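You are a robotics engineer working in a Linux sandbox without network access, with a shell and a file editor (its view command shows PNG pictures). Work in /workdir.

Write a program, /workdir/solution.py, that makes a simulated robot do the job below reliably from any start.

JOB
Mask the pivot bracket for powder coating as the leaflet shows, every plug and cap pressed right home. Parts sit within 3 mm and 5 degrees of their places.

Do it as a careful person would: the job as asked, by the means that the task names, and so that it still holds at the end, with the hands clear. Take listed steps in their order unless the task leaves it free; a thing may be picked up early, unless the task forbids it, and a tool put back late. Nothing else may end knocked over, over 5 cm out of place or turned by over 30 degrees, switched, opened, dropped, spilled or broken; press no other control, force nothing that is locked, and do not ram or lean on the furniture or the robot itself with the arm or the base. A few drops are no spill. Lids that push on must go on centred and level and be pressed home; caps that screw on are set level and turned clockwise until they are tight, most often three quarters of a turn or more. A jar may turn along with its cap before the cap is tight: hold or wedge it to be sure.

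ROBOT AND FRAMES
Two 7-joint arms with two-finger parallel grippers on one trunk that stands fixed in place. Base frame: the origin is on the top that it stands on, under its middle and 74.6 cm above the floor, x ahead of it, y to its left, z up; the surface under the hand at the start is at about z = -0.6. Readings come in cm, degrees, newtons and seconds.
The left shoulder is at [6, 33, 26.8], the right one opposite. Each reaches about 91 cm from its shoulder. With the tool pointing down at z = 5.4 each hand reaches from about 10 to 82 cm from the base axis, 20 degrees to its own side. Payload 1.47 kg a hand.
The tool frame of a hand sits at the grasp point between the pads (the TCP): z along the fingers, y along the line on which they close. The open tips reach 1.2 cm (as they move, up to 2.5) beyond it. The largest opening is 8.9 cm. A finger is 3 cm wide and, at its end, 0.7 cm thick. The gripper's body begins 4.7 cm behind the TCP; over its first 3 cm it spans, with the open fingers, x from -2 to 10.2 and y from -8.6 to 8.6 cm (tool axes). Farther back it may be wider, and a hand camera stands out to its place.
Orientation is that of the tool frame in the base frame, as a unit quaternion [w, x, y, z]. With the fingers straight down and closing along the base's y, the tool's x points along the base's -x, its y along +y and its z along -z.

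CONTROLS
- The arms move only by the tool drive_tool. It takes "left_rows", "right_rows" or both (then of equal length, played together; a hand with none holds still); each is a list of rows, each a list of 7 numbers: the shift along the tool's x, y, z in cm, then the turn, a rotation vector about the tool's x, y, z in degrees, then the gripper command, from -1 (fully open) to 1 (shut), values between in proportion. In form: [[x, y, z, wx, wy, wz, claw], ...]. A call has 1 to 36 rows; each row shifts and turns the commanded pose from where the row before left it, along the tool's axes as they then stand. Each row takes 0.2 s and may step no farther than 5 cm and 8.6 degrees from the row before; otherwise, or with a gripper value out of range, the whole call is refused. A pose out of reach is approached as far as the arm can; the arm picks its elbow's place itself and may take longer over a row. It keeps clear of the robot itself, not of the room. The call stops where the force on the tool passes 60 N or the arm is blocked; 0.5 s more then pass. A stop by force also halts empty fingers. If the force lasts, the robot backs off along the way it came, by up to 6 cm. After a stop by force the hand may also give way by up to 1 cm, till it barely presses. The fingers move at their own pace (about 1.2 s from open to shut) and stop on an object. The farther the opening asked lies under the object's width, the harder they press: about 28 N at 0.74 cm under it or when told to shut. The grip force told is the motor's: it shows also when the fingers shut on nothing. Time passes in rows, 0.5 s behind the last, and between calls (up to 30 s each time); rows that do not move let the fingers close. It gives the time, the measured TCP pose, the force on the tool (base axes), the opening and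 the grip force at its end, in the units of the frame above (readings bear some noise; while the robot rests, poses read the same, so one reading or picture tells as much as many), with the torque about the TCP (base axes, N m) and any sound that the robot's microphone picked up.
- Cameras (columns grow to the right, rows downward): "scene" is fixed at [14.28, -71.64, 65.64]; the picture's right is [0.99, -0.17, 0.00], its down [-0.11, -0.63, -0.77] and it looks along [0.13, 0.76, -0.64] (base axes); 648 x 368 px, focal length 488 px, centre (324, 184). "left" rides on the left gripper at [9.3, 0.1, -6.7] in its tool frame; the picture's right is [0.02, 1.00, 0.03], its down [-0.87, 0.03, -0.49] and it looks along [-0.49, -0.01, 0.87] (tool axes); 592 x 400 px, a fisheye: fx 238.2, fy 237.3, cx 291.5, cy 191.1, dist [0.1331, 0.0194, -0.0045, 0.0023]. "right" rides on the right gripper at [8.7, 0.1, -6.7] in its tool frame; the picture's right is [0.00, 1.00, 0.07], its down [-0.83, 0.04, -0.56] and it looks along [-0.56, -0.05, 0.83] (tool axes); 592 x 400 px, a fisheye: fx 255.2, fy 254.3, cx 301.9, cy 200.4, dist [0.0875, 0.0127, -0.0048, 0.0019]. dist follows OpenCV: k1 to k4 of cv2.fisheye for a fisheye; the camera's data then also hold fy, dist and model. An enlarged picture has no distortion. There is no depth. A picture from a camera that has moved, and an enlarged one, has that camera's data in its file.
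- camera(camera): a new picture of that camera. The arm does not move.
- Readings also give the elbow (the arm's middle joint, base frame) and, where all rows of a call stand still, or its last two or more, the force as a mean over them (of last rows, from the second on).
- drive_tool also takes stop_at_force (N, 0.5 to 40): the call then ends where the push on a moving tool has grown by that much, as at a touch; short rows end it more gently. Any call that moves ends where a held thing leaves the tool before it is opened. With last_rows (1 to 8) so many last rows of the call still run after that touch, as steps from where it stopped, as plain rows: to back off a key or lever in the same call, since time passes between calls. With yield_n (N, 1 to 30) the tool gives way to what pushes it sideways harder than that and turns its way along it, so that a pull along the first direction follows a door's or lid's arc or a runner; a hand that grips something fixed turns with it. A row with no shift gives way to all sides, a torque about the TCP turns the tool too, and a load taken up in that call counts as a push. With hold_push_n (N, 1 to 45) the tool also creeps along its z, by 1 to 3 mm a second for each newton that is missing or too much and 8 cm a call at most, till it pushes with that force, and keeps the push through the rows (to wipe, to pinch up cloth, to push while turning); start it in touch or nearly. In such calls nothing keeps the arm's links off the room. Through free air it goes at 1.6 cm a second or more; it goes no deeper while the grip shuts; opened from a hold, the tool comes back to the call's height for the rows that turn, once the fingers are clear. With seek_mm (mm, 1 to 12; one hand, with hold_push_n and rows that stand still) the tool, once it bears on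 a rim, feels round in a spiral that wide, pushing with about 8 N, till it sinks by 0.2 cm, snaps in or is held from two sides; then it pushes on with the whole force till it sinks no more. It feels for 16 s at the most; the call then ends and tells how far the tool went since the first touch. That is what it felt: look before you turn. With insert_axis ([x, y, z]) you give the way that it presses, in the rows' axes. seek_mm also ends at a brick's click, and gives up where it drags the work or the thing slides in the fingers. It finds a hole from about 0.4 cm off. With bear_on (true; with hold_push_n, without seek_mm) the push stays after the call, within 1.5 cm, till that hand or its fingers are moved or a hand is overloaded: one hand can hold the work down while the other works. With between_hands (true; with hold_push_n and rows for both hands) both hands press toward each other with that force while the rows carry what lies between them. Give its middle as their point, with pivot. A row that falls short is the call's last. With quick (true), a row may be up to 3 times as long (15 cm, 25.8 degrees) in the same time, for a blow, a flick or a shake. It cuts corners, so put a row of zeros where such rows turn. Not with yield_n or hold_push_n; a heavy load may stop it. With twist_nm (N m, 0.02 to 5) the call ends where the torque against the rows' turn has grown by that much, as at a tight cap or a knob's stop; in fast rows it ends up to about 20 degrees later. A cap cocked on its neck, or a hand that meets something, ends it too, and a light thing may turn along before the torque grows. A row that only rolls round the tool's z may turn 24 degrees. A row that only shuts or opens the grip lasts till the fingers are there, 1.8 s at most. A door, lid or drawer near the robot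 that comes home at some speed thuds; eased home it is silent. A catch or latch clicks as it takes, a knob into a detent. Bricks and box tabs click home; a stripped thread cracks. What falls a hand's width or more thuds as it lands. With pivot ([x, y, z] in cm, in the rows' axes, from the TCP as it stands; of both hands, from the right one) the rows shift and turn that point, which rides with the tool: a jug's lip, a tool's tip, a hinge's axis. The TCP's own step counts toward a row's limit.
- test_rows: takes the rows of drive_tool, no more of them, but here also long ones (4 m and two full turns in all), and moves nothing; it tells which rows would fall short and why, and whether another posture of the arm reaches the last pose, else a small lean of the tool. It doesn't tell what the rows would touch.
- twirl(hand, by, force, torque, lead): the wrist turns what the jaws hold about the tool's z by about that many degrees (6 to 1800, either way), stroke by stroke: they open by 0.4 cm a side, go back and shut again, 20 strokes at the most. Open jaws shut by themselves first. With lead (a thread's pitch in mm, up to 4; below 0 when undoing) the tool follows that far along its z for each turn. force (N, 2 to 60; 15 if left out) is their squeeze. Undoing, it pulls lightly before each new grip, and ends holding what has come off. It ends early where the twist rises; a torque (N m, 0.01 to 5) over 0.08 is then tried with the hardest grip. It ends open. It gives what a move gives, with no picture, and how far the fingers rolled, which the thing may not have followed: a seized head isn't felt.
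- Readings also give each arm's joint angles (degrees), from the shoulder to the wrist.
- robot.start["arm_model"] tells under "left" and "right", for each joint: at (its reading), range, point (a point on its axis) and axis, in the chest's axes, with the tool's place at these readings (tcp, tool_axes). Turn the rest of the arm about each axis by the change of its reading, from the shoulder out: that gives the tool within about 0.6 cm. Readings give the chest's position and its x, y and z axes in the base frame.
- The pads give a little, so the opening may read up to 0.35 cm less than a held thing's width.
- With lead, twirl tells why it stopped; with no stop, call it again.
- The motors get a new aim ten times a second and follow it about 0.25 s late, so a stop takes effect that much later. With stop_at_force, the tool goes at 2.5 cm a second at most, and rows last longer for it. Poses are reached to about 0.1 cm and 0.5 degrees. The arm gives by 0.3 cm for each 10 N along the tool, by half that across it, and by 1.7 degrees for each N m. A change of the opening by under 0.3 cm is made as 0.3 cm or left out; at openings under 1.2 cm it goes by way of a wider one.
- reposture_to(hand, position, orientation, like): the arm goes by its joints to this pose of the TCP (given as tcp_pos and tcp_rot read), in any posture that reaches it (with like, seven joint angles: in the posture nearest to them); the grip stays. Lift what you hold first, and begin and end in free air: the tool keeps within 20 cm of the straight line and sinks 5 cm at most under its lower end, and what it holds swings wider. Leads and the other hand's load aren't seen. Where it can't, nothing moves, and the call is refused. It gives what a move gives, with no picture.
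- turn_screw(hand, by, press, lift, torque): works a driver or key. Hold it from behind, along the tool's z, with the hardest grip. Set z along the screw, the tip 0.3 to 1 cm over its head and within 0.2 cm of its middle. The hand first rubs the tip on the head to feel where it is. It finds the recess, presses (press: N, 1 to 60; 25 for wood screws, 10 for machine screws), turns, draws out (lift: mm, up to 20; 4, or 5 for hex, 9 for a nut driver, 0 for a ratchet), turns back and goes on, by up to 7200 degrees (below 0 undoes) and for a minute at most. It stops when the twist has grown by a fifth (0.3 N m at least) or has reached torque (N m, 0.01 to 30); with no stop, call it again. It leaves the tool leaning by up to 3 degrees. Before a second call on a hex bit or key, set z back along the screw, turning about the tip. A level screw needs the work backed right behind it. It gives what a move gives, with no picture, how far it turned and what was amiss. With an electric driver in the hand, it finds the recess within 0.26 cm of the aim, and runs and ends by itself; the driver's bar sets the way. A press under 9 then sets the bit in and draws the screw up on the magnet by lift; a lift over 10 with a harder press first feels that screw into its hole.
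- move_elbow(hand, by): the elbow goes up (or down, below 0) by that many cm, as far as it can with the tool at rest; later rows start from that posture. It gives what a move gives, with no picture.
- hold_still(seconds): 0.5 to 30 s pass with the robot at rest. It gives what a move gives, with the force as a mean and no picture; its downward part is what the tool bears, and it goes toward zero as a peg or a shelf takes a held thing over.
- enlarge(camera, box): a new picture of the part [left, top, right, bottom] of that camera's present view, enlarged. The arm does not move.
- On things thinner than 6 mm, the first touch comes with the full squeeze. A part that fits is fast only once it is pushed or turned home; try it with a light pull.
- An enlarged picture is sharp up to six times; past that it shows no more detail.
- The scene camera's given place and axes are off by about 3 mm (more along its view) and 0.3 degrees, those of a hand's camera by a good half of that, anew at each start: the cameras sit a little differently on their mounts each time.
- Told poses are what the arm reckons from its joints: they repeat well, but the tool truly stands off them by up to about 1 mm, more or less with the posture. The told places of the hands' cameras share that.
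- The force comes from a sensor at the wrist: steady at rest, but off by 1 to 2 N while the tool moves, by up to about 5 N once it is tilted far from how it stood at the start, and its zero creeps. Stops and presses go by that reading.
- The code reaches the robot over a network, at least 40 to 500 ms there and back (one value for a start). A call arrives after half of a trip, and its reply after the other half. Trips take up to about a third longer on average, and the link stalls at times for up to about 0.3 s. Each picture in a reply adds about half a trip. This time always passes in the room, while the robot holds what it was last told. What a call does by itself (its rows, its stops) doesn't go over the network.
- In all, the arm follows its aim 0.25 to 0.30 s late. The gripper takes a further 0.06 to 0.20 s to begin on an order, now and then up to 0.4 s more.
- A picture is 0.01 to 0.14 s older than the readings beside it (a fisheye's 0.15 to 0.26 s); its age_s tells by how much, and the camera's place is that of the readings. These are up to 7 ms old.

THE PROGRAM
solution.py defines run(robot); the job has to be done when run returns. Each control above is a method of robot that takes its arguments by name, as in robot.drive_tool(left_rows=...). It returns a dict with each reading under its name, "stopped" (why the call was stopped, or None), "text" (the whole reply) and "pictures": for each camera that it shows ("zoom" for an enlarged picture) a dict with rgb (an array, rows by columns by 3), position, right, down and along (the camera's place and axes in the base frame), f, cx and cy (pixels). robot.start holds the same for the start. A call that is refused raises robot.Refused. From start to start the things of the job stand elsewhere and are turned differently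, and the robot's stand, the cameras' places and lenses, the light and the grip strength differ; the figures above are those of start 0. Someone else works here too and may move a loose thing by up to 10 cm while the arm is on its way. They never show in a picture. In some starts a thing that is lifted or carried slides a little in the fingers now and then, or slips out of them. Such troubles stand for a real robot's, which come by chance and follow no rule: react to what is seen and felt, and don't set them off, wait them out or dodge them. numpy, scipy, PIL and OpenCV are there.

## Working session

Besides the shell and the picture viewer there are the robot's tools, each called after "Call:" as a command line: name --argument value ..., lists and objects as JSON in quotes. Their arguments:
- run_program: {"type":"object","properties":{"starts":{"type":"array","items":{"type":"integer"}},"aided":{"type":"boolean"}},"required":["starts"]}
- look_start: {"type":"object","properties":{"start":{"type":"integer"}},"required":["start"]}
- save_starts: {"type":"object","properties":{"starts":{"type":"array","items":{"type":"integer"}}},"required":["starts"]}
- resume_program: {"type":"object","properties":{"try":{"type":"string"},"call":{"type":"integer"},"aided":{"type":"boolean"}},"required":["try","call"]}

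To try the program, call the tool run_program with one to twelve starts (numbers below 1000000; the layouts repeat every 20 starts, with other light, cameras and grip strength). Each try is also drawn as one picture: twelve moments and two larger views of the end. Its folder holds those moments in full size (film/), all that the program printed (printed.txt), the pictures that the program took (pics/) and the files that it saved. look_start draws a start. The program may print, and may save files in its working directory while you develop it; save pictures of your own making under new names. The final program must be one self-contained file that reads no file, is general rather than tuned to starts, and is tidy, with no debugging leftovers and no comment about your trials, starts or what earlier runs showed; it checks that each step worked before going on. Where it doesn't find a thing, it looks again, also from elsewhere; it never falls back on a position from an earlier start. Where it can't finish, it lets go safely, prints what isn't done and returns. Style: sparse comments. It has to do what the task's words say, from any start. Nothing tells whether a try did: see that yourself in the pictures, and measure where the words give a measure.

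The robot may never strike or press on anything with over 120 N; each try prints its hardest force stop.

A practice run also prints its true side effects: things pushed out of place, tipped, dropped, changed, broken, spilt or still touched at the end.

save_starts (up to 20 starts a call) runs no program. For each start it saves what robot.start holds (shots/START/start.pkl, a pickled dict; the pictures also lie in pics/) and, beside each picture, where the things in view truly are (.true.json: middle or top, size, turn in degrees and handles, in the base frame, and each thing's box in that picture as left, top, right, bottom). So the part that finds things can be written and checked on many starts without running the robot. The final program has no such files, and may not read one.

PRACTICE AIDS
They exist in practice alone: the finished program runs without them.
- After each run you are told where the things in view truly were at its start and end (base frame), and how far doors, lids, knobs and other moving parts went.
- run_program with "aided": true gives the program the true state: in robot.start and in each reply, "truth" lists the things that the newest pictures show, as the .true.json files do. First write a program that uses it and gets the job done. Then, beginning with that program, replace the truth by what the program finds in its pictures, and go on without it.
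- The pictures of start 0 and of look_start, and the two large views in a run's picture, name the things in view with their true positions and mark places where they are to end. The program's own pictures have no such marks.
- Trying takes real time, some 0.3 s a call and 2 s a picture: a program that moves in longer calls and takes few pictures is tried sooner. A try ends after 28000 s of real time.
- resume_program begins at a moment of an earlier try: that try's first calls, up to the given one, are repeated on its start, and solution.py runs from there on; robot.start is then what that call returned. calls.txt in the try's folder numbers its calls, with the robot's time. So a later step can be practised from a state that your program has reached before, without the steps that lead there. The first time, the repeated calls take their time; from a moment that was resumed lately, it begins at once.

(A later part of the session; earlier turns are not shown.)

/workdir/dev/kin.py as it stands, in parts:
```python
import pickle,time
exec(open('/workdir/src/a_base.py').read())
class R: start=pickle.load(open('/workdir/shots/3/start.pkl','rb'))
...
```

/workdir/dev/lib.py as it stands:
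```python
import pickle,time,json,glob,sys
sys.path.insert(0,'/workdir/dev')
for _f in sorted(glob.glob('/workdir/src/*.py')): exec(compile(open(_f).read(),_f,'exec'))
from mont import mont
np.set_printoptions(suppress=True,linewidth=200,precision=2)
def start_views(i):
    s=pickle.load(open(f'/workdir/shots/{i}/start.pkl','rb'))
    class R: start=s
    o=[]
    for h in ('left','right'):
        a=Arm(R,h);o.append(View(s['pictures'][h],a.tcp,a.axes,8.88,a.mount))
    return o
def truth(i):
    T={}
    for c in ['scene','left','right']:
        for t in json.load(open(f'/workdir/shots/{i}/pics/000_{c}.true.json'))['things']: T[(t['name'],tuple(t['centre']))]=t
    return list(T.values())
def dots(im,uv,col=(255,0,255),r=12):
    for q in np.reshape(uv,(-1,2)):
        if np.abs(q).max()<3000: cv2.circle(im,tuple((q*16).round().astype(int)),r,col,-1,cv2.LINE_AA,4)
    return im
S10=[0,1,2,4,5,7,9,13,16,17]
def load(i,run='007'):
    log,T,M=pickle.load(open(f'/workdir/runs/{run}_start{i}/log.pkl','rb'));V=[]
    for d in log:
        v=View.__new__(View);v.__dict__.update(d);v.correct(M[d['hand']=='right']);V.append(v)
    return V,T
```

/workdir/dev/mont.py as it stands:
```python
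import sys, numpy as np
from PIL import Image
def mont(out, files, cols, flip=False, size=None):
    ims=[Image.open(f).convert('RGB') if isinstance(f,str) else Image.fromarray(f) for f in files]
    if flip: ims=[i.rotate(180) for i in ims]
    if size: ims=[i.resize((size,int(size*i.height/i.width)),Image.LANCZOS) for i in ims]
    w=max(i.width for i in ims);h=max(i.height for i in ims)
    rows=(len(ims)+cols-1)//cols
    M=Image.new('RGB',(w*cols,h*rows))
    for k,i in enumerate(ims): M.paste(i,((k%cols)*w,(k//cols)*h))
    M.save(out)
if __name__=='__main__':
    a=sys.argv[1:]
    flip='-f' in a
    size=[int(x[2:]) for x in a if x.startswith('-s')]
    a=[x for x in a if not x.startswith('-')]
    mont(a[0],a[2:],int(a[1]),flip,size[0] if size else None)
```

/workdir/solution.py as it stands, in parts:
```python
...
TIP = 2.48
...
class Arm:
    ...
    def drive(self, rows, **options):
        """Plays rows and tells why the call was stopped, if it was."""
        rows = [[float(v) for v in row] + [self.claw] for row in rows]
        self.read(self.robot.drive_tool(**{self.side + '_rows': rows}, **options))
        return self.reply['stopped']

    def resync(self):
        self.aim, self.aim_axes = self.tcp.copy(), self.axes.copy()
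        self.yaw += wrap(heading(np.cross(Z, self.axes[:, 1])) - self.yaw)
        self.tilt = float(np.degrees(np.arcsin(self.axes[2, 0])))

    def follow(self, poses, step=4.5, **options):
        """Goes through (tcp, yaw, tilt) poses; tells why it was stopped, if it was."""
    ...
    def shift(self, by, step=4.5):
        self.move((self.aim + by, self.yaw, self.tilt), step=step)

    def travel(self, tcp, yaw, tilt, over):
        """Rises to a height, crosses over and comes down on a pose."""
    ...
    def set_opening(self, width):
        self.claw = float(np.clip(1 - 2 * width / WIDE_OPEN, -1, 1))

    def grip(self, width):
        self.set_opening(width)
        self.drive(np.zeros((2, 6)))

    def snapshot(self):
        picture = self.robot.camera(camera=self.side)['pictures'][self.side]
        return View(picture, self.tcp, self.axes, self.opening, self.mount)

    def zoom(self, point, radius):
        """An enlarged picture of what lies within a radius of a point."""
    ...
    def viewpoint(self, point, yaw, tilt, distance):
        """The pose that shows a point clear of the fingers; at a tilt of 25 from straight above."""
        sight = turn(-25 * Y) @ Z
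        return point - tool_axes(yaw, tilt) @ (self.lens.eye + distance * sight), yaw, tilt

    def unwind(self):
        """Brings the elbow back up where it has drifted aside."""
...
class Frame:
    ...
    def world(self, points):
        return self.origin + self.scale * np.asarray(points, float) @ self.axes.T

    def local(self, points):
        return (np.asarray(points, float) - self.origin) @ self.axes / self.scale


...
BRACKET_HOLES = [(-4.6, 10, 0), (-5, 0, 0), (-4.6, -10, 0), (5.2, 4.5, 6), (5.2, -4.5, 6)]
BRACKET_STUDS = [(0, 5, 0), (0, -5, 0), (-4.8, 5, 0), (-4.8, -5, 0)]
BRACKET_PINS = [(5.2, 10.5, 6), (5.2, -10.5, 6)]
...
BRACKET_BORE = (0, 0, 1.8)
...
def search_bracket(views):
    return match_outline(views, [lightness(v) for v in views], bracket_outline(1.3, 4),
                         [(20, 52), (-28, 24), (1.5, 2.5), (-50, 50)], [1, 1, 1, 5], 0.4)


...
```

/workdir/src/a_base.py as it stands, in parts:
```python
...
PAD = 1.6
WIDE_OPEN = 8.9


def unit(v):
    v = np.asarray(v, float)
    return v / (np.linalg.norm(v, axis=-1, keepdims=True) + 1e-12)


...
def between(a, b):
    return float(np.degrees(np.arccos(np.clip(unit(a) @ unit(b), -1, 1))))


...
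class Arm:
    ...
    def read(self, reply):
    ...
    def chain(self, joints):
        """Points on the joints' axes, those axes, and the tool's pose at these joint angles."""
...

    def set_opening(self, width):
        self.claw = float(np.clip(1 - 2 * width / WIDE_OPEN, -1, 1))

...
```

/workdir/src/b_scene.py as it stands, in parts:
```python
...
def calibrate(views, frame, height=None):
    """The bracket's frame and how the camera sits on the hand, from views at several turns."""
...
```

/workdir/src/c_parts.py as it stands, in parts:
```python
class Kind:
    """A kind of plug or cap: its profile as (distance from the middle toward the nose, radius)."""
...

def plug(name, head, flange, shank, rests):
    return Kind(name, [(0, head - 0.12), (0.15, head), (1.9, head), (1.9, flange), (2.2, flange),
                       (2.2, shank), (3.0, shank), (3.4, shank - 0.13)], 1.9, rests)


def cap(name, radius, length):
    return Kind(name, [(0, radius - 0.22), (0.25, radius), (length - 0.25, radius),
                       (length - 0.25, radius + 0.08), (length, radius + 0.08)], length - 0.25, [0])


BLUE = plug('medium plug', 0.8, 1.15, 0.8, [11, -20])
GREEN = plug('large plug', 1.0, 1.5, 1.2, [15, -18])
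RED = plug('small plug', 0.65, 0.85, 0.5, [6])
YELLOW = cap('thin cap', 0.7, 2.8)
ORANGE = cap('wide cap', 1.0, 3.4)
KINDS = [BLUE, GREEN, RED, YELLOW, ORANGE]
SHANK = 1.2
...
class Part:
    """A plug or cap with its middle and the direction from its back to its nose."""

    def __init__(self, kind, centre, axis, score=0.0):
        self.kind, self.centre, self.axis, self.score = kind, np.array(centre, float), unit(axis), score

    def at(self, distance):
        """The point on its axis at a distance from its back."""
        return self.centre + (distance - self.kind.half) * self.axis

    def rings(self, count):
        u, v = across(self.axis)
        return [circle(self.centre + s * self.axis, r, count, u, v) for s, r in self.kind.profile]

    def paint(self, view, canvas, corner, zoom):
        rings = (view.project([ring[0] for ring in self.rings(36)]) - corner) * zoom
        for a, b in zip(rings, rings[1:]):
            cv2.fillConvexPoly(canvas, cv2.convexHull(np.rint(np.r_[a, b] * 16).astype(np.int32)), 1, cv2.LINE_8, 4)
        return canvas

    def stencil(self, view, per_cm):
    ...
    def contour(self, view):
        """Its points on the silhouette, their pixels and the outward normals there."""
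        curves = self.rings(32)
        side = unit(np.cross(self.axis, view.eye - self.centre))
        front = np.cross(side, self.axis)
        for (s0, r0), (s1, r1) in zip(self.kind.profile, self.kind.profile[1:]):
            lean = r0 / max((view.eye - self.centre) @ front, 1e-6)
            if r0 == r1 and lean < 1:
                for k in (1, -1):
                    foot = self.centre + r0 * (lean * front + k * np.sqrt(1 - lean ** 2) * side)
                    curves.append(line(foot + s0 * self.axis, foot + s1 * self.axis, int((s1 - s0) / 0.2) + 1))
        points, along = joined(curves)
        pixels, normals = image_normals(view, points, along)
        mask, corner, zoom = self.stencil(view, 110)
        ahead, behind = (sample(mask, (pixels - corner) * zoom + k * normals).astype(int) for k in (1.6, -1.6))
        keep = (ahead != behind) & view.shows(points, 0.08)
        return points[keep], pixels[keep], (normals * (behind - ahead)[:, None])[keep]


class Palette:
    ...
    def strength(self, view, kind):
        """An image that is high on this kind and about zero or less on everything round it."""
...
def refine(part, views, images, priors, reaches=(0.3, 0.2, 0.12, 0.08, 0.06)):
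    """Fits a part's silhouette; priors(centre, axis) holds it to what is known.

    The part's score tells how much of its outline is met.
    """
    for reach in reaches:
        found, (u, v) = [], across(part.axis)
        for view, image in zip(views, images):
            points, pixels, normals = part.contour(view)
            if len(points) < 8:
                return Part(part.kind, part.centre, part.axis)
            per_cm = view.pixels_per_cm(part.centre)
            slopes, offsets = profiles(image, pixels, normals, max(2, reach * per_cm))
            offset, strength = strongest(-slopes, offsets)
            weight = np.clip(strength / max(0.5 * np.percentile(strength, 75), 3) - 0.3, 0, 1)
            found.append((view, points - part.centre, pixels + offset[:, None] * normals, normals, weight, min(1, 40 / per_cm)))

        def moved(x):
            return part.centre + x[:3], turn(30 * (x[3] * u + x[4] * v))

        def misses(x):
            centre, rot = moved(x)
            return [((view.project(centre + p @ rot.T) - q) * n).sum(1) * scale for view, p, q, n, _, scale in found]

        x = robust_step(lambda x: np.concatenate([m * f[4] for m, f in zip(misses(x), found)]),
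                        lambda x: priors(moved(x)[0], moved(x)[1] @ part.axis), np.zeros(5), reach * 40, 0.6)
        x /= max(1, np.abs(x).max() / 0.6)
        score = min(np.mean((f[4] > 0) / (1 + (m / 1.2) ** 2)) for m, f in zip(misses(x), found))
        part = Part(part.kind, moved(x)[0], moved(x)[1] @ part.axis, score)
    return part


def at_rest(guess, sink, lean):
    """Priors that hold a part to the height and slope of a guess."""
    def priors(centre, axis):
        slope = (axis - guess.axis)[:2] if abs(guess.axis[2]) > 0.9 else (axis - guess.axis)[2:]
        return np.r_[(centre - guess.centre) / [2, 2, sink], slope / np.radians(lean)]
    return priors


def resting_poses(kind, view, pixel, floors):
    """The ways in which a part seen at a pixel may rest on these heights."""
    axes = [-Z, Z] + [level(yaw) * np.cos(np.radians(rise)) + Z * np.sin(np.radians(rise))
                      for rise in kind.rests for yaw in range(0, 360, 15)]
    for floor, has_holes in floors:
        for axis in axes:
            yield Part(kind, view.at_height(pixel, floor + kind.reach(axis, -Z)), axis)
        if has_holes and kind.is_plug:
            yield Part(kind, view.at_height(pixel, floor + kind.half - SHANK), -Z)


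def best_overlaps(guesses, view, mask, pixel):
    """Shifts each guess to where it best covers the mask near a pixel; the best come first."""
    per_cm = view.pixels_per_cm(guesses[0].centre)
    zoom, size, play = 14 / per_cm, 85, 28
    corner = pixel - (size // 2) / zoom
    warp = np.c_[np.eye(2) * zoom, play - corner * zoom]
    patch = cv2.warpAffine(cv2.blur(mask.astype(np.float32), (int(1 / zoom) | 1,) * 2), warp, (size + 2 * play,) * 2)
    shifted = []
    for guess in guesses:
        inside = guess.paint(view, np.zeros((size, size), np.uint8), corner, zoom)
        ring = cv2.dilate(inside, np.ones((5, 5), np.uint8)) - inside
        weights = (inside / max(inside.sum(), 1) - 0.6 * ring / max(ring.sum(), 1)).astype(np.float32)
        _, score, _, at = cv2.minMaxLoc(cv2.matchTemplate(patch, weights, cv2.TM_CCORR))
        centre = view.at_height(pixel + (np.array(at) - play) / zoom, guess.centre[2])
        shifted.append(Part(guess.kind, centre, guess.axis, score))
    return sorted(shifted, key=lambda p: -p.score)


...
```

View /workdir/dev/a.png

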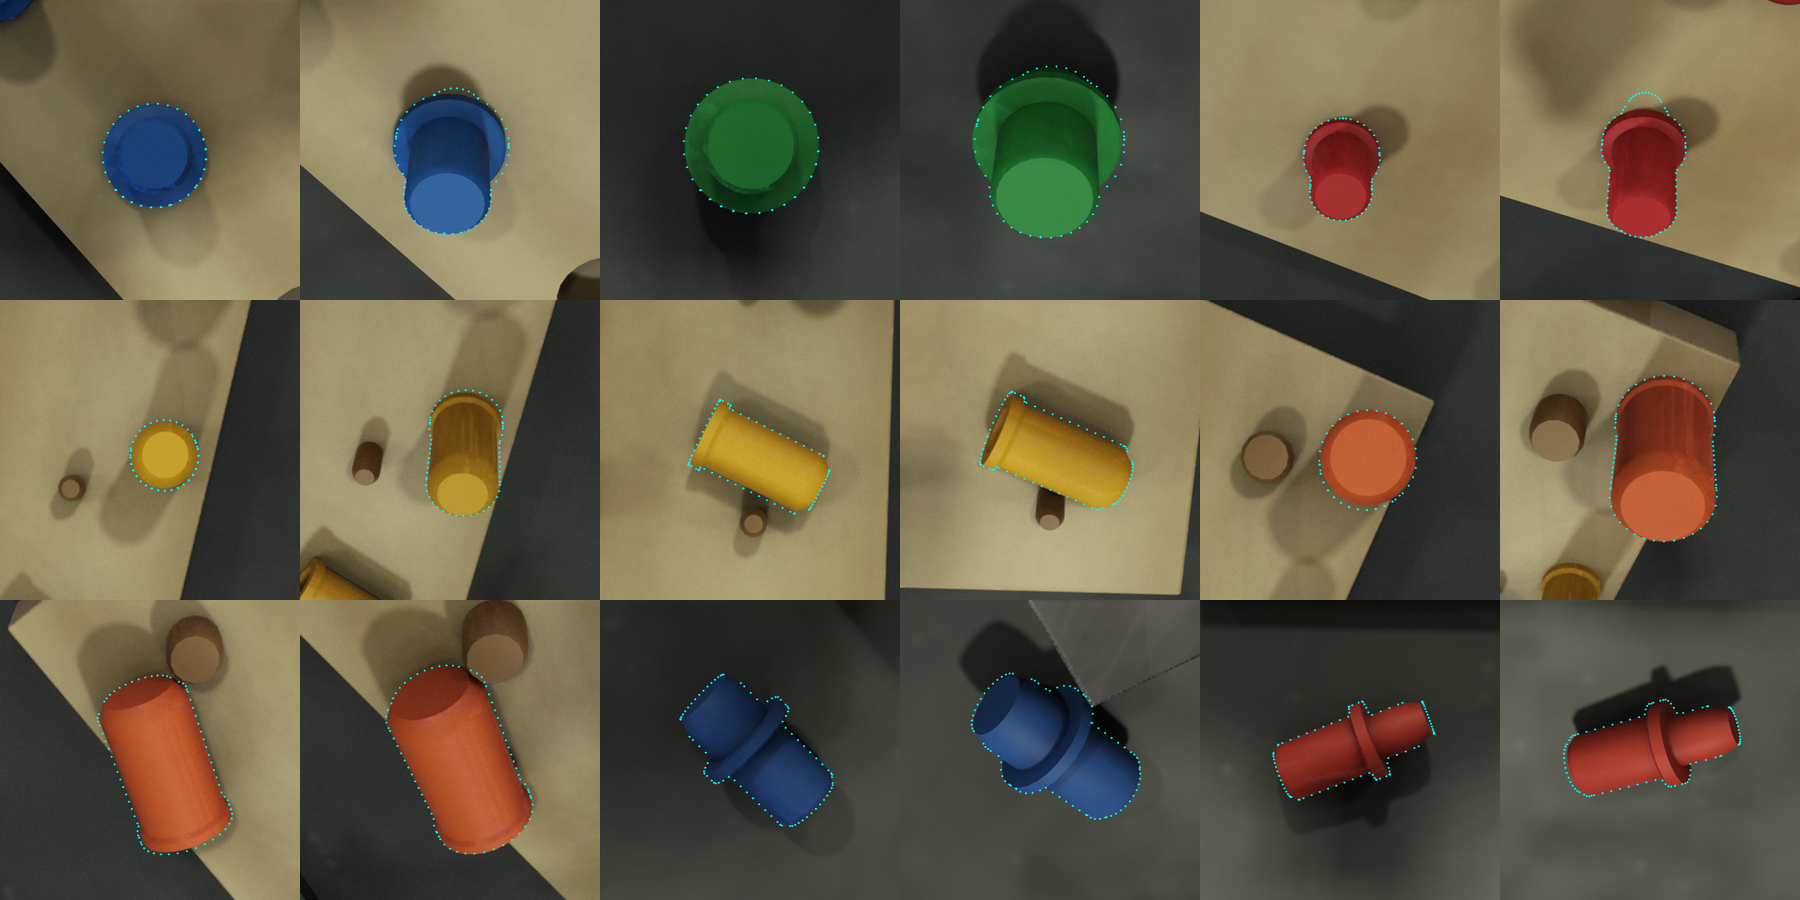

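```bash
cd /workdir && python3 - <<'E'
p='src/c_parts.py';s=open(p).read()
s=s.replace('''    """A plug or cap with its middle and the direction from its back to its nose."""

    def __init__(self, kind, centre, axis, score=0.0):
        self.kind, self.centre, self.axis, self.score = kind, np.array(centre, float), unit(axis), score
''','''    """A plug or cap with its middle and the direction from its back to its nose.

    A sunk plug has its shank in a hole.
    """

    def __init__(self, kind, centre, axis, sunk=False, score=0.0):
        self.kind, self.centre, self.axis = kind, np.array(centre, float), unit(axis)
        self.sunk, self.score = sunk, score

    def posed(self, centre, axis, score=0.0):
        return Part(self.kind, centre, axis, self.sunk, score)
''')
s=s.replace("for s, r in self.kind.profile]\n\n    def paint","for s, r in self.profile]\n\n    def paint")
s=s.replace("zip(self.kind.profile, self.kind.profile[1:])","zip(self.profile, self.profile[1:])")
s=s.replace("        self.sunk, self.score = sunk, score\n","        self.sunk, self.score = sunk, score\n        self.profile = kind.profile[:5] if sunk else kind.profile\n")
s=s.replace("return Part(part.kind, part.centre, part.axis)","return part.posed(part.centre, part.axis)")
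s=s.replace("part = Part(part.kind, moved(x)[0], moved(x)[1] @ part.axis, score)","part = part.posed(moved(x)[0], moved(x)[1] @ part.axis, score)")
s=s.replace("floor + kind.half - SHANK), -Z)","floor + kind.half - SHANK), -Z, sunk=True)")
s=s.replace("shifted.append(Part(guess.kind, centre, guess.axis, score))","shifted.append(guess.posed(centre, guess.axis, score))")
open(p,'w').write(s)
E
cd dev && cat > t10.py <<'E'
from lib import *
res=pickle.load(open('res.pkl','rb'))
def mk(name,q):
    if 'plug' in name:
        h0,h,fl,sh,tip,L1,L2,L3,L,ch=q
        return Kind(name,[(0,h0),(ch,h),(L1,h),(L1,fl),(L2,fl),(L2,sh),(L3,sh),(L,tip)],0,0)
    r0,r,lip,ch,ll,L=q
    return Kind(name,[(0,r0),(ch,r),(L-ll,r),(L-ll,lip),(L,lip)],0,0)
Q={'small plug':[.53,.65,.85,.5,.37,1.9,2.2,3,3.4,.15],'medium plug':[.68,.8,1.15,.8,.67,1.9,2.2,3,3.4,.15],'large plug':[.88,1,1.5,1.2,1.07,1.9,2.2,3,3.4,.15],
'thin cap':[.45,.65,.72,.25,.25,2.7],'wide cap':[.75,.95,1.02,.25,.25,3.3]}
for name in sys.argv[1:]:
    S=[]
    for i,n,tilt,p,top,v,pal in res:
        if n==name and p.score>0.45 and abs(between(p.axis,-Z)-tilt)<10:
            c=np.array(v.t['centre']);sunk='plug' in n and tilt==0 and v.t['foot_top_z'][0]>min(t['foot_top_z'][0] for t in v.truth)+0.3
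            S.append((c,-Z if tilt==0 else p.axis,sunk,[top,v],[pal.strength(w,[k for k in KINDS if k.name==n][0]) for w in (top,v)]))
    if len(S)>14: S=S[::2]
    def ev(q):
        k=mk(name,q);o=[]
        for c,ax,sunk,W,I in S:
            g=Part(k,c,ax,sunk)
            for w,im in zip(W,I): o.append(refine(g,[w],[im],at_rest(g,0.003,0.1),(0.3,0.15,0.08)).score)
        return np.mean(o)
    q=np.array(Q[name]);best=ev(q);print(name,len(S),best,flush=True)
    for st in (0.04,0.02,0.01):
        for j in range(len(q)):
            for d in (st,-st):
                ok=False
                while True:
                    r=q.copy();r[j]+=d;e=ev(r)
                    if e>best+5e-4: q,best,ok=r,e,True
                    else: break
                if ok: break
        print(name,q,best,flush=True)
E
(OMP_NUM_THREADS=1 python3 t10.py 'thin cap' 'wide cap' 'large plug' > o1.txt &  OMP_NUM_THREADS=1 python3 t10.py 'small plug' 'medium plug' > o2.txt; wait); cat o1.txt o2.txt
```

```text
thin cap 17 0.6076446296943655
thin cap [0.61 0.69 0.72 0.25 0.25 2.7 ] 0.7493633601673788
thin cap [0.55 0.67 0.74 0.17 0.25 2.7 ] 0.8838013789620712
thin cap [0.54 0.67 0.75 0.19 0.23 2.72] 0.9122513964250357
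wide cap 10 0.6108121638964674
wide cap [0.95 0.95 1.02 0.45 0.33 3.3 ] 0.7252986283315567
wide cap [0.97 0.97 1.04 0.45 0.33 3.1 ] 0.8785928974691943
wide cap [0.97 0.97 1.04 0.45 0.24 3.1 ] 0.8956604738415811
large plug 10 0.902105510104585
large plug [0.88 1.   1.5  1.2  0.99 1.9  2.16 2.92 3.4  0.15] 0.9237071572737309
large plug [0.88 1.   1.5  1.2  1.01 1.9  2.16 2.92 3.4  0.15] 0.9247908755364662
large plug [0.88 1.   1.5  1.2  1.01 1.9  2.16 2.92 3.4  0.15] 0.9247908755364662
small plug 13 0.8994822387068732
small plug [0.45 0.65 0.85 0.5  0.33 1.94 2.2  2.88 3.4  0.19] 0.9322482768631345
small plug [0.49 0.65 0.85 0.5  0.33 1.94 2.2  2.88 3.4  0.19] 0.9418172857016807
small plug [0.49 0.65 0.85 0.5  0.33 1.94 2.2  2.88 3.4  0.19] 0.9418172857016807
medium plug 12 0.9061076744836702
medium plug [0.6  0.8  1.15 0.8  0.67 1.94 2.16 3.   3.4  0.15] 0.9233239942988307
medium plug [0.6  0.8  1.15 0.8  0.65 1.92 2.16 3.   3.4  0.15] 0.9290395646657391
medium plug [0.6  0.8  1.15 0.8  0.65 1.92 2.16 3.   3.4  0.15] 0.9290395646657391
```

```bash
cd /workdir/dev && python3 - <<'E'
from lib import *
from collections import Counter
print(Counter((t['name'],tuple(t['size'])) for i in range(20) for t in truth(i) if 'masking' in t['name'] and t['tilt']==0))
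print([t for t in truth(0) if 'wide' in t['name']])
E
sed -i "s/'thin cap':\[.*$/'thin cap':[.52,.67,.75,.2,.24,2.7],'wide cap':[.8,.97,1.05,.2,.24,3.3]}/; s/for st in (0.04,0.02,0.01)/for st in (0.02,0.02,0.01)/" t10.py; (OMP_NUM_THREADS=1 python3 t10.py 'thin cap' > o1.txt &  OMP_NUM_THREADS=1 python3 t10.py 'wide cap' > o2.txt; wait); cat o1.txt o2.txt
```

```text
Counter({('small masking plug', (1.7, 1.7, 3.4)): 86, ('thin masking cap', (1.3, 1.3, 2.8)): 59, ('wide masking cap', (1.9, 1.9, 3.4)): 36, ('medium masking plug', (2.3, 2.3, 3.4)): 35, ('large masking plug', (3.0, 3.0, 3.4)): 20})
[{'name': 'wide masking cap', 'centre': [29.0, -18.7, 2.9], 'size': [1.9, 1.9, 3.4], 'yaw': -9.0, 'tilt': 0, 'foot_top_z': [1.2, 4.6], 'box': [171, -107, 215, -70]}, {'name': 'wide masking cap', 'centre': [20.5, -24.3, 2.2], 'size': [1.9, 1.9, 3.4], 'yaw': -49.0, 'tilt': 90, 'foot_top_z': [1.2, 3.2]}]
thin cap 17 0.9013543955986945
thin cap [0.54 0.67 0.75 0.2  0.22 2.72] 0.9144767372412064
thin cap [0.52 0.67 0.75 0.2  0.22 2.74] 0.9229154206030438
thin cap [0.5  0.67 0.75 0.23 0.22 2.75] 0.9415726762515613
wide cap 10 0.9211012774078698
wide cap [0.84 0.97 1.05 0.18 0.22 3.3 ] 0.9348698685644351
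wide cap [0.84 0.97 1.05 0.18 0.22 3.3 ] 0.9348698685644351
wide cap [0.84 0.97 1.05 0.19 0.22 3.32] 0.9380980648145189
```

```bash
cd /workdir && python3 - <<'E'
p='src/c_parts.py';s=open(p).read()
old=s[s.index('def plug(name'):s.index('KINDS = ')]
new='''def plug(name, head, flange, shank, rests):
    return Kind(name, [(0, head - 0.17), (0.18, head), (1.92, head), (1.92, flange), (2.19, flange),
                       (2.19, shank), (2.92, shank), (3.4, shank - 0.17)], 1.92, rests)


def cap(name, radius, length):
    return Kind(name, [(0, radius - 0.16), (0.21, radius), (length - 0.24, radius),
                       (length - 0.24, radius + 0.08), (length, radius + 0.08)], length - 0.24, [0])


BLUE = plug('medium plug', 0.8, 1.15, 0.8, [11, -20])
GREEN = plug('large plug', 1.0, 1.5, 1.2, [15, -20])
RED = plug('small plug', 0.65, 0.85, 0.5, [6])
YELLOW = cap('thin cap', 0.67, 2.77)
ORANGE = cap('wide cap', 0.97, 3.36)
'''
s=s.replace(old,new);open(p,'w').write(s)
E
cat > dev/exp.py <<'E'
import pickle,time
def run(robot):
    np.set_printoptions(suppress=True,linewidth=200,precision=2)
    F=open('out.txt','w')
    def P(*a): print(*a,file=F,flush=True)
    A=[Arm(robot,h) for h in ('left','right')]
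    T={}
    def note(r):
        for t in r['truth']: T[(t['name'],tuple(t['centre']))]=t
    note(robot.start)
    def home(a): a.travel(*a.viewpoint(np.array([32,a.sign*35,0]),-a.sign*100,20,42),32);a.unwind()
    V=[]
    for a in A:
        home(a);V.append(a.snapshot());a.drive(np.zeros((1,6)));note(a.reply)
    for a in A:
        a.set_opening(0)
        if a.side=='left':
            a.travel(*a.viewpoint(np.array([32,a.sign*10,0]),-a.sign*110,20,42),32);V.append(a.snapshot())
            f,s=search_bracket(V);P(f.origin,f.yaw,s)
        W=[]
        for yaw,tilt in ((20,30),(90,10),(160,-25),(160,5)):
            a.travel(*a.viewpoint(f.world([0,0,3]),f.yaw-a.sign*yaw,tilt,27),20)
            W.append(a.zoom(f.world([0,0,3]),14))
        g,m,ag=calibrate(W,f);P('fit',g.origin,g.yaw,m,ag)
        a.travel(g.world([5.2,0,6+TIP+1]),g.yaw-a.sign*160,0,15)
        st=a.follow([(a.aim-2*Z,a.yaw,0)],step=0.15,stop_at_force=4);P(st,a.tcp,a.force)
        h=a.tcp[2]-TIP-6
        g,m,ag=calibrate(W,g,h);P('fit',g.origin,g.yaw,m,ag,[t['foot_top_z'][0]+2.4 for t in T.values() if 'board' in t['name']]);a.mount=m;a.f=g
        home(a)
    def S(a,tag): P(tag,a.f.local(a.tcp),'F',a.force,'w',a.opening,a.squeeze,'t',a.reply['clock'],'|',a.reply['text'].split('clock')[0].strip()[:400])
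    def things(n): return [np.array(t['centre']) for t in T.values() if t['name'].startswith(n) and t['tilt']==0]
    def vertical(a,c,kind,seat,gap,off,mode,depth):
        f=a.f;a.set_opening(2*kind.radius+1.2)
        dz=kind.half-depth+TIP
        a.travel(c+Z*dz,f.yaw-a.sign*90,0,16);a.grip(0);S(a,'grip')
        a.travel(f.world(np.add(seat,[0,off,gap+kind.half+dz+0.3])),f.yaw-a.sign*(160 if seat[2] else 90),0,17);S(a,'over')
        a.zoom(f.world(seat),4)
        if mode=='seek': a.drive(np.zeros((8,6)),hold_push_n=20,seek_mm=4);S(a,'seek')
        else:
            for k in range(9): a.follow([(a.aim-0.3*Z,a.yaw,0)],step=0.15);S(a,'step')
        a.resync();a.zoom(f.world(seat),4)
        a.grip(2*kind.radius+1);a.shift(Z*(depth+1));a.zoom(f.world(seat),4);a.grip(0)
        a.follow([(a.aim-3*Z,a.yaw,0)],step=0.2,stop_at_force=3);S(a,'touch')
        for n in (20,45): a.drive(np.zeros((8,6)),hold_push_n=n);S(a,'press')
        a.resync();a.shift(Z*3);a.zoom(f.world(seat),4);a.drive(np.zeros((1,6)))
        P([(f.local(t['centre']),t['tilt']) for t in a.reply['truth'] if np.linalg.norm(f.local(t['centre'])-seat)<3]);P()
    a=A[0];R=things('small')
    vertical(a,R[0],RED,BRACKET_HOLES[3],0,0,'step',1.65)
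    vertical(a,R[1],RED,BRACKET_HOLES[4],0,0.35,'seek',1.65)
    vertical(a,things('large')[0],GREEN,BRACKET_BORE,0,0,'seek',1.65)
    home(a);a=A[1]
    vertical(a,things('thin')[0],YELLOW,BRACKET_STUDS[3],2.2,0,'step',1.5)
    vertical(a,things('wide')[0],ORANGE,BRACKET_PINS[1],2.8,0.3,'seek',2.0)
    home(a)
E
cat src/*.py dev/exp.py > solution.py
```

```text
(no output)
```

Call:
run_program --starts '[0]' --aided true

```text
start 0: the program crashed; ended at 75 s after 38 calls; force stops 0; side effects: none; picture: runs/008_start0/film.png
truly, at the start (base frame, cm): medium masking plug middle [30.1, 33.5, 1.7], turned 82.0 degrees; medium masking plug middle [33.2, 29.0, 1.7], turned 137.0 degrees; large masking plug middle [40.1, 40.7, 1.1], turned 110.0 degrees; small masking plug middle [22.5, 35.0, 1.7], turned -147.0 degrees; small masking plug middle [25.6, 30.5, 1.7], turned 156.0 degrees; small masking plug middle [28.7, 25.9, 1.7], turned -22.0 degrees; small masking plug middle [17.9, 31.9, 1.7], turned 41.0 degrees; small masking plug middle [21.0, 27.4, 1.7], turned -6.0 degrees; thin masking cap middle [30.6, -23.7, 2.6], turned -138.0 degrees; thin masking cap middle [30.9, -29.2, 1.9], turned 174.0 degrees; thin masking cap middle [24.3, -28.7, 2.6], turned -19.0 degrees; thin masking cap middle [26.9, -31.5, 2.6], turned 11.0 degrees; wide masking cap middle [29.0, -18.7, 2.9], turned -9.0 degrees; wide masking cap middle [20.5, -24.3, 2.2], turned -49.0 degrees; leaflet middle [60.2, 1.0, 12.7], turned -81.0 degrees; plug board middle [25.6, 30.5, 0.3], turned -56.0 degrees
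truly, at the end (base frame, cm): medium masking plug middle [30.1, 33.5, 1.7], turned 82.0 degrees; medium masking plug middle [33.2, 29.0, 1.7], turned 137.0 degrees; large masking plug middle [40.1, 40.7, 1.1], turned 110.0 degrees; small masking plug middle [22.5, 35.0, 1.7], turned -147.0 degrees; small masking plug middle [25.6, 30.5, 1.7], turned 156.0 degrees; small masking plug middle [28.7, 25.9, 1.7], turned -22.0 degrees; small masking plug middle [17.9, 31.9, 1.7], turned 41.0 degrees; small masking plug middle [21.0, 27.4, 1.7], turned -6.0 degrees; thin masking cap middle [30.6, -23.7, 2.6], turned -138.0 degrees; thin masking cap middle [30.9, -29.2, 1.9], turned 174.0 degrees; thin masking cap middle [24.3, -28.7, 2.6], turned -19.0 degrees; thin masking cap middle [26.9, -31.5, 2.6], turned 11.0 degrees; wide masking cap middle [29.0, -18.7, 2.9], turned -9.0 degrees; wide masking cap middle [20.5, -24.3, 2.2], turned -49.0 degrees; plug board middle [25.6, 30.5, 0.3], turned -56.0 degrees; peg board middle [26.4, -26.4, 0.8], turned -70.0 degrees
Traceback (most recent call last):
  File "solution.py", line 901, in run
    vertical(a,R[0],RED,BRACKET_HOLES[3],0,0,'step',1.65)
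    ~~~~~~~~^^^^^^^^^^^^^^^^^^^^^^^^^^^^^^^^^^^^^^^^^^^^^
  File "solution.py", line 888, in vertical
    a.travel(c+Z*dz,f.yaw-a.sign*90,0,16);a.grip(0);S(a,'grip')
    ~~~~~~~~^^^^^^^^^^^^^^^^^^^^^^^^^^^^^
  File "solution.py", line 238, in travel
    self.move(*poses, (end, yaw, tilt), (tcp, yaw, tilt))
    ~~~~~~~~~^^^^^^^^^^^^^^^^^^^^^^^^^^^^^^^^^^^^^^^^^^^^
  File "solution.py", line 223, in move
    raise Blocked(stopped or 'out of reach')
<run_path>.Blocked: out of reach
```

```bash
cd /workdir && cat runs/008_start0/out.txt; tail -3 runs/008_start0/calls.txt | cut -c1-300; sed -i "s/R=things('small')/R=sorted(things('small'),key=lambda c:-c[0])/" dev/exp.py; cat src/*.py dev/exp.py > solution.py
```

```text
[36.19  1.31  1.88] 3.4375 1.0
fit [35.97  1.32  2.01] 3.015582804506684 [ 0.1   0.12 -0.03  0.13  0.16  0.15] 0.8643006263048016
stopped in row 11 (left hand): the force on the tool changed by as much as was asked; the commanded pose now lies on the row's line, as far along as the tool got [41.25  1.55 10.33] [-0.2 -0.2  0.5]
fit [36.02  1.32  1.86] 3.010507057734332 [0.08 0.06 0.11 0.13 0.16 0.16] 0.8612836438923396 [1.7999999999999998, 1.7999999999999998]
fit [36.05  1.28  1.94] 2.8186529756680225 [-0.29 -0.01  0.19 -0.01 -0.05  0.11] 0.8284424379232506
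stopped in row 10 (right hand): the force on the tool changed by as much as was asked; the commanded pose now lies on the row's line, as far along as the tool got [41.35  1.47 10.27] [-0.3  0.   0.4]
fit [36.1   1.29  1.8 ] 2.8161316094451534 [-0.26 -0.07  0.32 -0.01 -0.05  0.12] 0.8344370860927153 [1.7999999999999998, 1.7999999999999998]
36 72.6 s drive_tool
37 73.7 s drive_tool
38 74.7 s drive_tool
```

Call:
run_program --starts '[4]' --aided true

```text
start 4: the program crashed; ended at 124 s after 73 calls; force stops 0; side effects: pm red1 is still touched; picture: runs/009_start4/film.png
truly, at the start (base frame, cm): medium masking plug middle [26.9, 12.2, 2.1], turned 5.0 degrees; medium masking plug middle [27.3, 6.7, 2.1], turned 157.0 degrees; large masking plug middle [35.9, 30.5, 1.5], turned -144.0 degrees; small masking plug middle [21.0, 17.2, 2.1], turned -145.0 degrees; small masking plug middle [21.4, 11.8, 2.1], turned 66.0 degrees; small masking plug middle [21.8, 6.3, 2.1], turned 80.0 degrees; small masking plug middle [15.5, 16.8, 2.1], turned -60.0 degrees; small masking plug middle [15.9, 11.4, 2.1], turned -175.0 degrees; thin masking cap middle [28.6, -41.7, 3.0], turned -31.0 degrees; thin masking cap middle [42.6, -42.6, 0.5], turned -147.0 degrees; thin masking cap middle [24.8, -41.2, 3.0], turned -176.0 degrees; thin masking cap middle [20.7, -48.2, 3.0], turned -46.0 degrees; wide masking cap middle [27.9, -37.5, 3.3], turned -39.0 degrees; wide masking cap middle [22.6, -37.4, 3.3], turned 9.0 degrees; leaflet middle [60.9, -21.6, 13.1], turned -94.0 degrees; plug board middle [21.4, 11.8, 0.8], turned -86.0 degrees
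truly, at the end (base frame, cm): medium masking plug middle [26.7, 12.3, 2.1], turned 6.0 degrees; medium masking plug middle [27.1, 6.8, 2.1], turned 157.0 degrees; large masking plug middle [35.9, 30.5, 1.5], turned -144.0 degrees; small masking plug middle [20.9, 17.3, 2.1], turned -145.0 degrees; small masking plug middle [41.5, -15.2, 9.3], turned -5.0 degrees; small masking plug middle [38.1, -8.3, 3.1], turned -156.0 degrees; small masking plug middle [15.4, 16.9, 2.1], turned -60.0 degrees; small masking plug middle [15.8, 11.4, 2.1], turned -175.0 degrees; thin masking cap middle [28.6, -41.7, 3.0], turned -31.0 degrees; thin masking cap middle [42.6, -42.6, 0.5], turned -147.0 degrees; thin masking cap middle [24.8, -41.2, 3.0], turned -176.0 degrees; thin masking cap middle [20.7, -48.2, 3.0], turned -46.0 degrees; wide masking cap middle [27.9, -37.5, 3.3], turned -39.0 degrees; wide masking cap middle [22.6, -37.4, 3.3], turned 9.0 degrees; leaflet middle [60.9, -21.6, 13.1], turned -94.0 degrees; peg board middle [25.9, -42.5, 1.3], turned -101.0 degrees
Traceback (most recent call last):
  File "solution.py", line 902, in run
    vertical(a,R[1],RED,BRACKET_HOLES[4],0,0.35,'seek',1.65)
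    ~~~~~~~~^^^^^^^^^^^^^^^^^^^^^^^^^^^^^^^^^^^^^^^^^^^^^^^^
  File "solution.py", line 898, in vertical
    a.resync();a.shift(Z*3);a.zoom(f.world(seat),4);a.drive(np.zeros((1,6)))
               ~~~~~~~^^^^^
  File "solution.py", line 226, in shift
    self.move((self.aim + by, self.yaw, self.tilt), step=step)
    ~~~~~~~~~^^^^^^^^^^^^^^^^^^^^^^^^^^^^^^^^^^^^^^^^^^^^^^^^^
  File "solution.py", line 223, in move
    raise Blocked(stopped or 'out of reach')
<run_path>.Blocked: out of reach
```

```bash
cd /workdir && cat runs/009_start4/out.txt
```

```text
[ 36.25 -11.19   2.5 ] 2.1875 0.9981519922297052
fit [ 36.22 -11.11   2.21] 2.2608609539572266 [-0.05  0.02  0.12 -0.19  0.06  0.12] 0.8729508196721312
stopped in row 10 (left hand): the force on the tool changed by as much as was asked; the commanded pose now lies on the row's line, as far along as the tool got [ 41.43 -11.    10.79] [-0.1  0.   0.3]
fit [ 36.18 -11.11   2.31] 2.2653845795690097 [-0.05  0.06  0.03 -0.18  0.07  0.12] 0.8744855967078189 [2.3, 2.3]
fit [ 36.17 -10.91   2.19] 2.4341885357536444 [-0.12 -0.04 -0.1  -0.06 -0.04 -0.07] 0.8463356973995272
stopped in row 9 (right hand): the force on the tool changed by as much as was asked; the commanded pose now lies on the row's line, as far along as the tool got [ 41.39 -10.7   10.71] [-0.4  0.   0.4]
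fit [ 36.15 -10.91   2.23] 2.4314403839048624 [-0.13 -0.03 -0.14 -0.06 -0.04 -0.06] 0.8452380952380952 [2.3, 2.3]
grip [-13.76  17.95   2.26] F [ 0.24 -0.12 -0.19] w 1.24 28.4 t 68.9 | 
over [ 5.16  4.44 10.52] F [-0.2  0.2  0.1] w 1.24 28.5 t 72.3 | 
step [ 5.21  4.49 10.13] F [ 0.4 -0.2  0. ] w 1.29 27.9 t 73.4 | 
step [ 5.25  4.47 10.06] F [0.2 0.5 2.6] w 1.29 27.9 t 74.4 | 
step [ 5.25  4.45 10.06] F [-0.5  3.6  9.9] w 1.29 27.4 t 75.4 | 
step [ 5.25  4.42 10.06] F [-1.7  6.3 16.2] w 1.29 28.3 t 76.4 | 
step [ 5.26  4.42 10.07] F [-3.2  7.2 21.6] w 1.29 27.9 t 77.4 | 
step [ 5.28  4.39 10.07] F [-4.5  9.8 27.8] w 1.29 27.3 t 78.3 | 
step [ 5.28  4.34 10.07] F [-6.1 12.4 34.1] w 1.29 27.5 t 79.3 | 
step [ 5.29  4.29 10.07] F [-6.2 13.9 39.5] w 1.29 27.6 t 80.3 | 
step [ 5.34  4.21 10.05] F [-7.2 14.5 44.5] w 1.29 28.8 t 81.4 | 
touch [5.37 4.22 9.7 ] F [ 0.3 -0.3 -0.3] w 0.0 22.1 t 90.1 | 
press [5.38 4.11 8.44] F [-2.79  4.33 13.67] w 0.0 22.8 t 92.3 | 
press [5.39 4.1  8.43] F [-9.56 16.88 42.17] w 0.0 23.0 t 94.5 | 
[]

grip [-13.97  23.36   2.46] F [ 0.14 -0.01 -0.06] w 1.24 27.9 t 102.0 | 
over [ 5.26 -4.14 10.54] F [-0.2 -0.3 -0.4] w 1.29 28.3 t 105.6 | 
seek [ 5.17 -4.38  9.57] F [-0.49  1.03  7.89] w 1.29 28.3 t 112.4 | 
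touch [ 5.18 -4.33 11.07] F [0.2 0.3 1. ] w 0.0 23.1 t 118.2 | 
press [ 5.35 -4.61 11.06] F [-3.06  2.93 16.94] w 0.0 22.7 t 120.4 | 
press [ 5.55 -4.81 11.01] F [-8.08  7.81 40.1 ] w 0.0 22.4 t 122.6 | 
```

```bash
cd /workdir && ls runs/009_start4/pics | grep png | tr '\n' ' '; python3 dev/mont.py dev/a.png 4 -s400 $(ls runs/009_start4/pics/*zoom*.png | tail -7); cat runs/009_start4/printed.txt | head
```

```text
000_left.png 000_right.png 000_scene.png 002_left.png 007_right.png 011_left.png 014_zoom.png 016_zoom.png 019_zoom.png 021_zoom.png 029_zoom.png 032_zoom.png 034_zoom.png 036_zoom.png 047_zoom.png 059_zoom.png 063_zoom.png 072_zoom.png 078_zoom.png 081_zoom.png 084_zoom.png Traceback (most recent call last):
  File "<frozen runpy>", line 203, in _run_module_as_main
  File "<frozen runpy>", line 88, in _run_code
  File "solution.py", line 902, in run
    vertical(a,R[1],RED,BRACKET_HOLES[4],0,0.35,'seek',1.65)
    ~~~~~~~~^^^^^^^^^^^^^^^^^^^^^^^^^^^^^^^^^^^^^^^^^^^^^^^^
  File "solution.py", line 898, in vertical
    a.resync();a.shift(Z*3);a.zoom(f.world(seat),4);a.drive(np.zeros((1,6)))
```

View /workdir/dev/a.png

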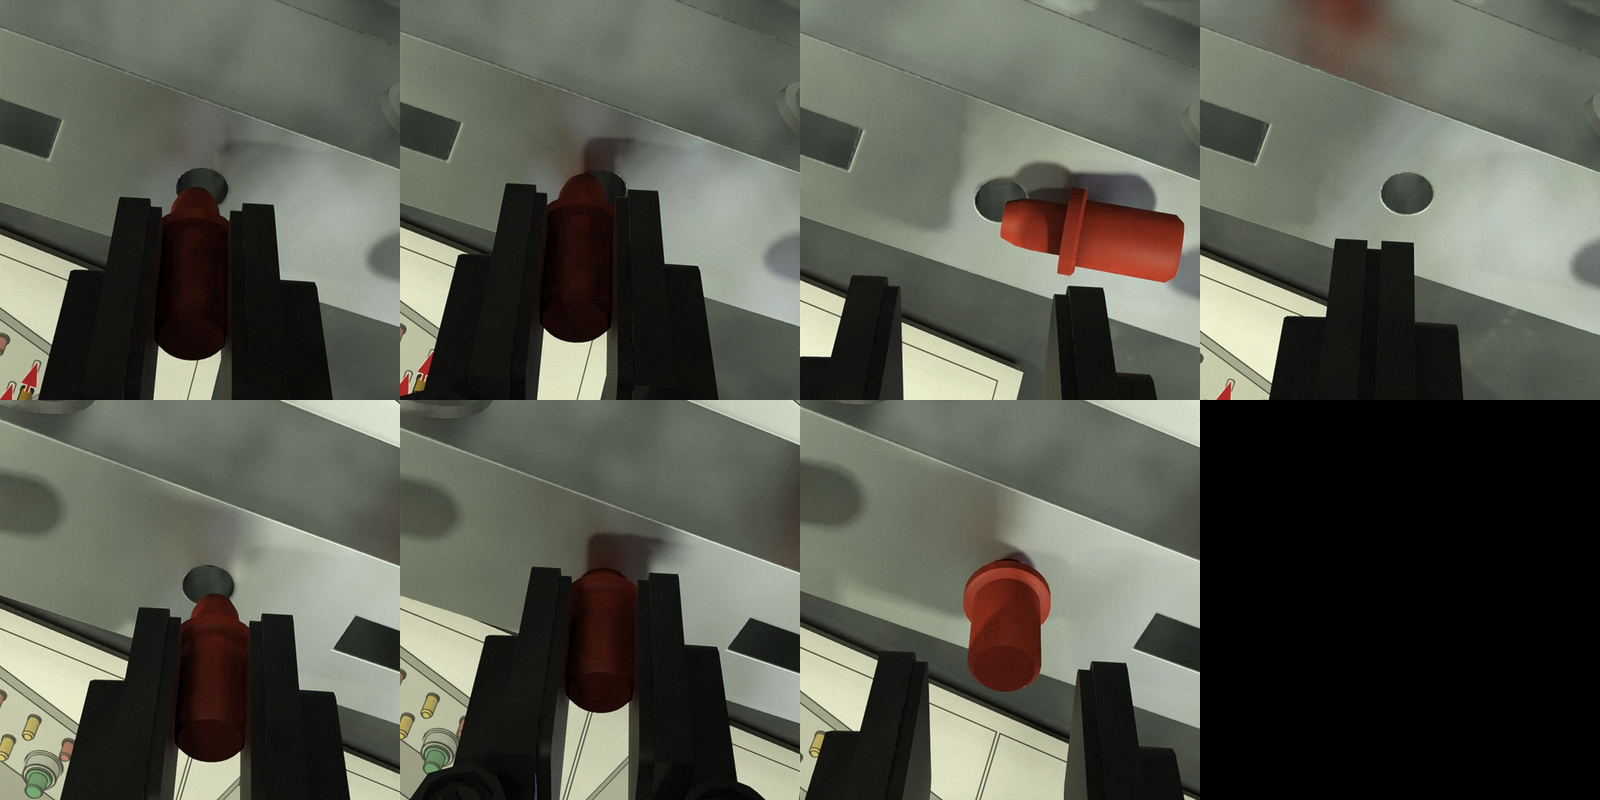

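```bash
cd /workdir && python3 - <<'E'
p='src/a_base.py';s=open(p).read()
s=s.replace("WIDE_OPEN = 8.9\n","WIDE_OPEN = 8.9\nJOINT_STIFFNESS = 100 * np.array([1500, 1500, 1000, 1000, 1000, 800, 800])\n")
s=s.replace('''    def set_opening(self''','''    def bear(self, force):
        """Shifts the aim by as much as the joints give under the change to this force on the tool."""
        points, axes, at, _ = self.chain(self.joints)
        levers = np.cross(axes, at - points)
        give = levers.T @ (levers @ (force - self.force) / JOINT_STIFFNESS)
        return self.follow([(self.aim - give, self.yaw, self.tilt)], step=0.2)

    def set_opening(self''')
open(p,'w').write(s)
p='dev/exp.py';s=open(p).read()
s=s.replace("a.reply['text'].split('clock')[0].strip()[:400])","a.reply['stopped']);L.append((tag,a.side,a.joints,a.aim,a.tcp,a.force,a.aim_axes,a.axes,a.reply[a.side+'_ft_torque']));pickle.dump((L,robot.start['arm_model']),open('log.pkl','wb'))")
s=s.replace("    V=[]\n","    V=[];L=[]\n")
s=s.replace("for n in (20,45): a.drive(np.zeros((8,6)),hold_push_n=n);S(a,'press')","for n in (4,8,12,16,20,25,30,35,40,45,50,50): a.bear(Z*n);S(a,'press')\n        a.bear(0*Z);S(a,'relax')")
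s=s.replace("S(a,'seek')","S(a,'seek');P(a.reply['text'][:300])")
s=s.replace("0,0,'step',1.65","0,0.1,'seek',1.65").replace("2.2,0,'step'","2.2,0,'seek'").replace("a.resync();a.shift(Z*3)","a.follow([(a.aim+3*Z,a.yaw,0)]);S(a,'up')")
open(p,'w').write(s)
E
cat src/*.py dev/exp.py > solution.py
```

```text
(no output)
```

Call:
run_program --starts '[4]' --aided true

```text
start 4: the program ran to its end; ended at 265 s after 172 calls; force stops 0; side effects: none; picture: runs/010_start4/film.png
truly, at the start (base frame, cm): medium masking plug middle [26.9, 12.2, 2.1], turned 5.0 degrees; medium masking plug middle [27.3, 6.7, 2.1], turned 157.0 degrees; large masking plug middle [35.9, 30.5, 1.5], turned -144.0 degrees; small masking plug middle [21.0, 17.2, 2.1], turned -145.0 degrees; small masking plug middle [21.4, 11.8, 2.1], turned 66.0 degrees; small masking plug middle [21.8, 6.3, 2.1], turned 80.0 degrees; small masking plug middle [15.5, 16.8, 2.1], turned -60.0 degrees; small masking plug middle [15.9, 11.4, 2.1], turned -175.0 degrees; thin masking cap middle [28.6, -41.7, 3.0], turned -31.0 degrees; thin masking cap middle [42.6, -42.6, 0.5], turned -147.0 degrees; thin masking cap middle [24.8, -41.2, 3.0], turned -176.0 degrees; thin masking cap middle [20.7, -48.2, 3.0], turned -46.0 degrees; wide masking cap middle [27.9, -37.5, 3.3], turned -39.0 degrees; wide masking cap middle [22.6, -37.4, 3.3], turned 9.0 degrees; leaflet middle [60.9, -21.6, 13.1], turned -94.0 degrees; plug board middle [21.4, 11.8, 0.8], turned -86.0 degrees
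truly, at the end (base frame, cm): medium masking plug middle [26.8, 12.2, 2.1], turned 5.0 degrees; medium masking plug middle [27.2, 6.7, 2.1], turned 157.0 degrees; large masking plug middle [36.1, -10.8, 4.9], turned 146.0 degrees; small masking plug middle [20.9, 17.3, 2.1], turned -145.0 degrees; small masking plug middle [41.5, -15.2, 8.9], turned -5.0 degrees; small masking plug middle [41.1, -6.1, 9.3], turned 12.0 degrees; small masking plug middle [15.5, 16.9, 2.1], turned -60.0 degrees; small masking plug middle [15.9, 11.4, 2.1], turned -175.0 degrees; thin masking cap middle [31.5, -16.1, 3.6], turned -32.0 degrees; thin masking cap middle [42.6, -42.6, 0.5], turned -147.0 degrees; thin masking cap middle [24.8, -41.2, 3.0], turned -176.0 degrees; thin masking cap middle [20.7, -48.2, 3.0], turned -46.0 degrees; wide masking cap middle [41.8, -21.2, 10.0], turned 30.0 degrees; wide masking cap middle [22.6, -37.4, 3.3], turned 9.0 degrees; peg board middle [25.9, -42.5, 1.3], turned -101.0 degrees; leaflet middle [60.9, -21.6, 13.1], turned -94.0 degrees
```

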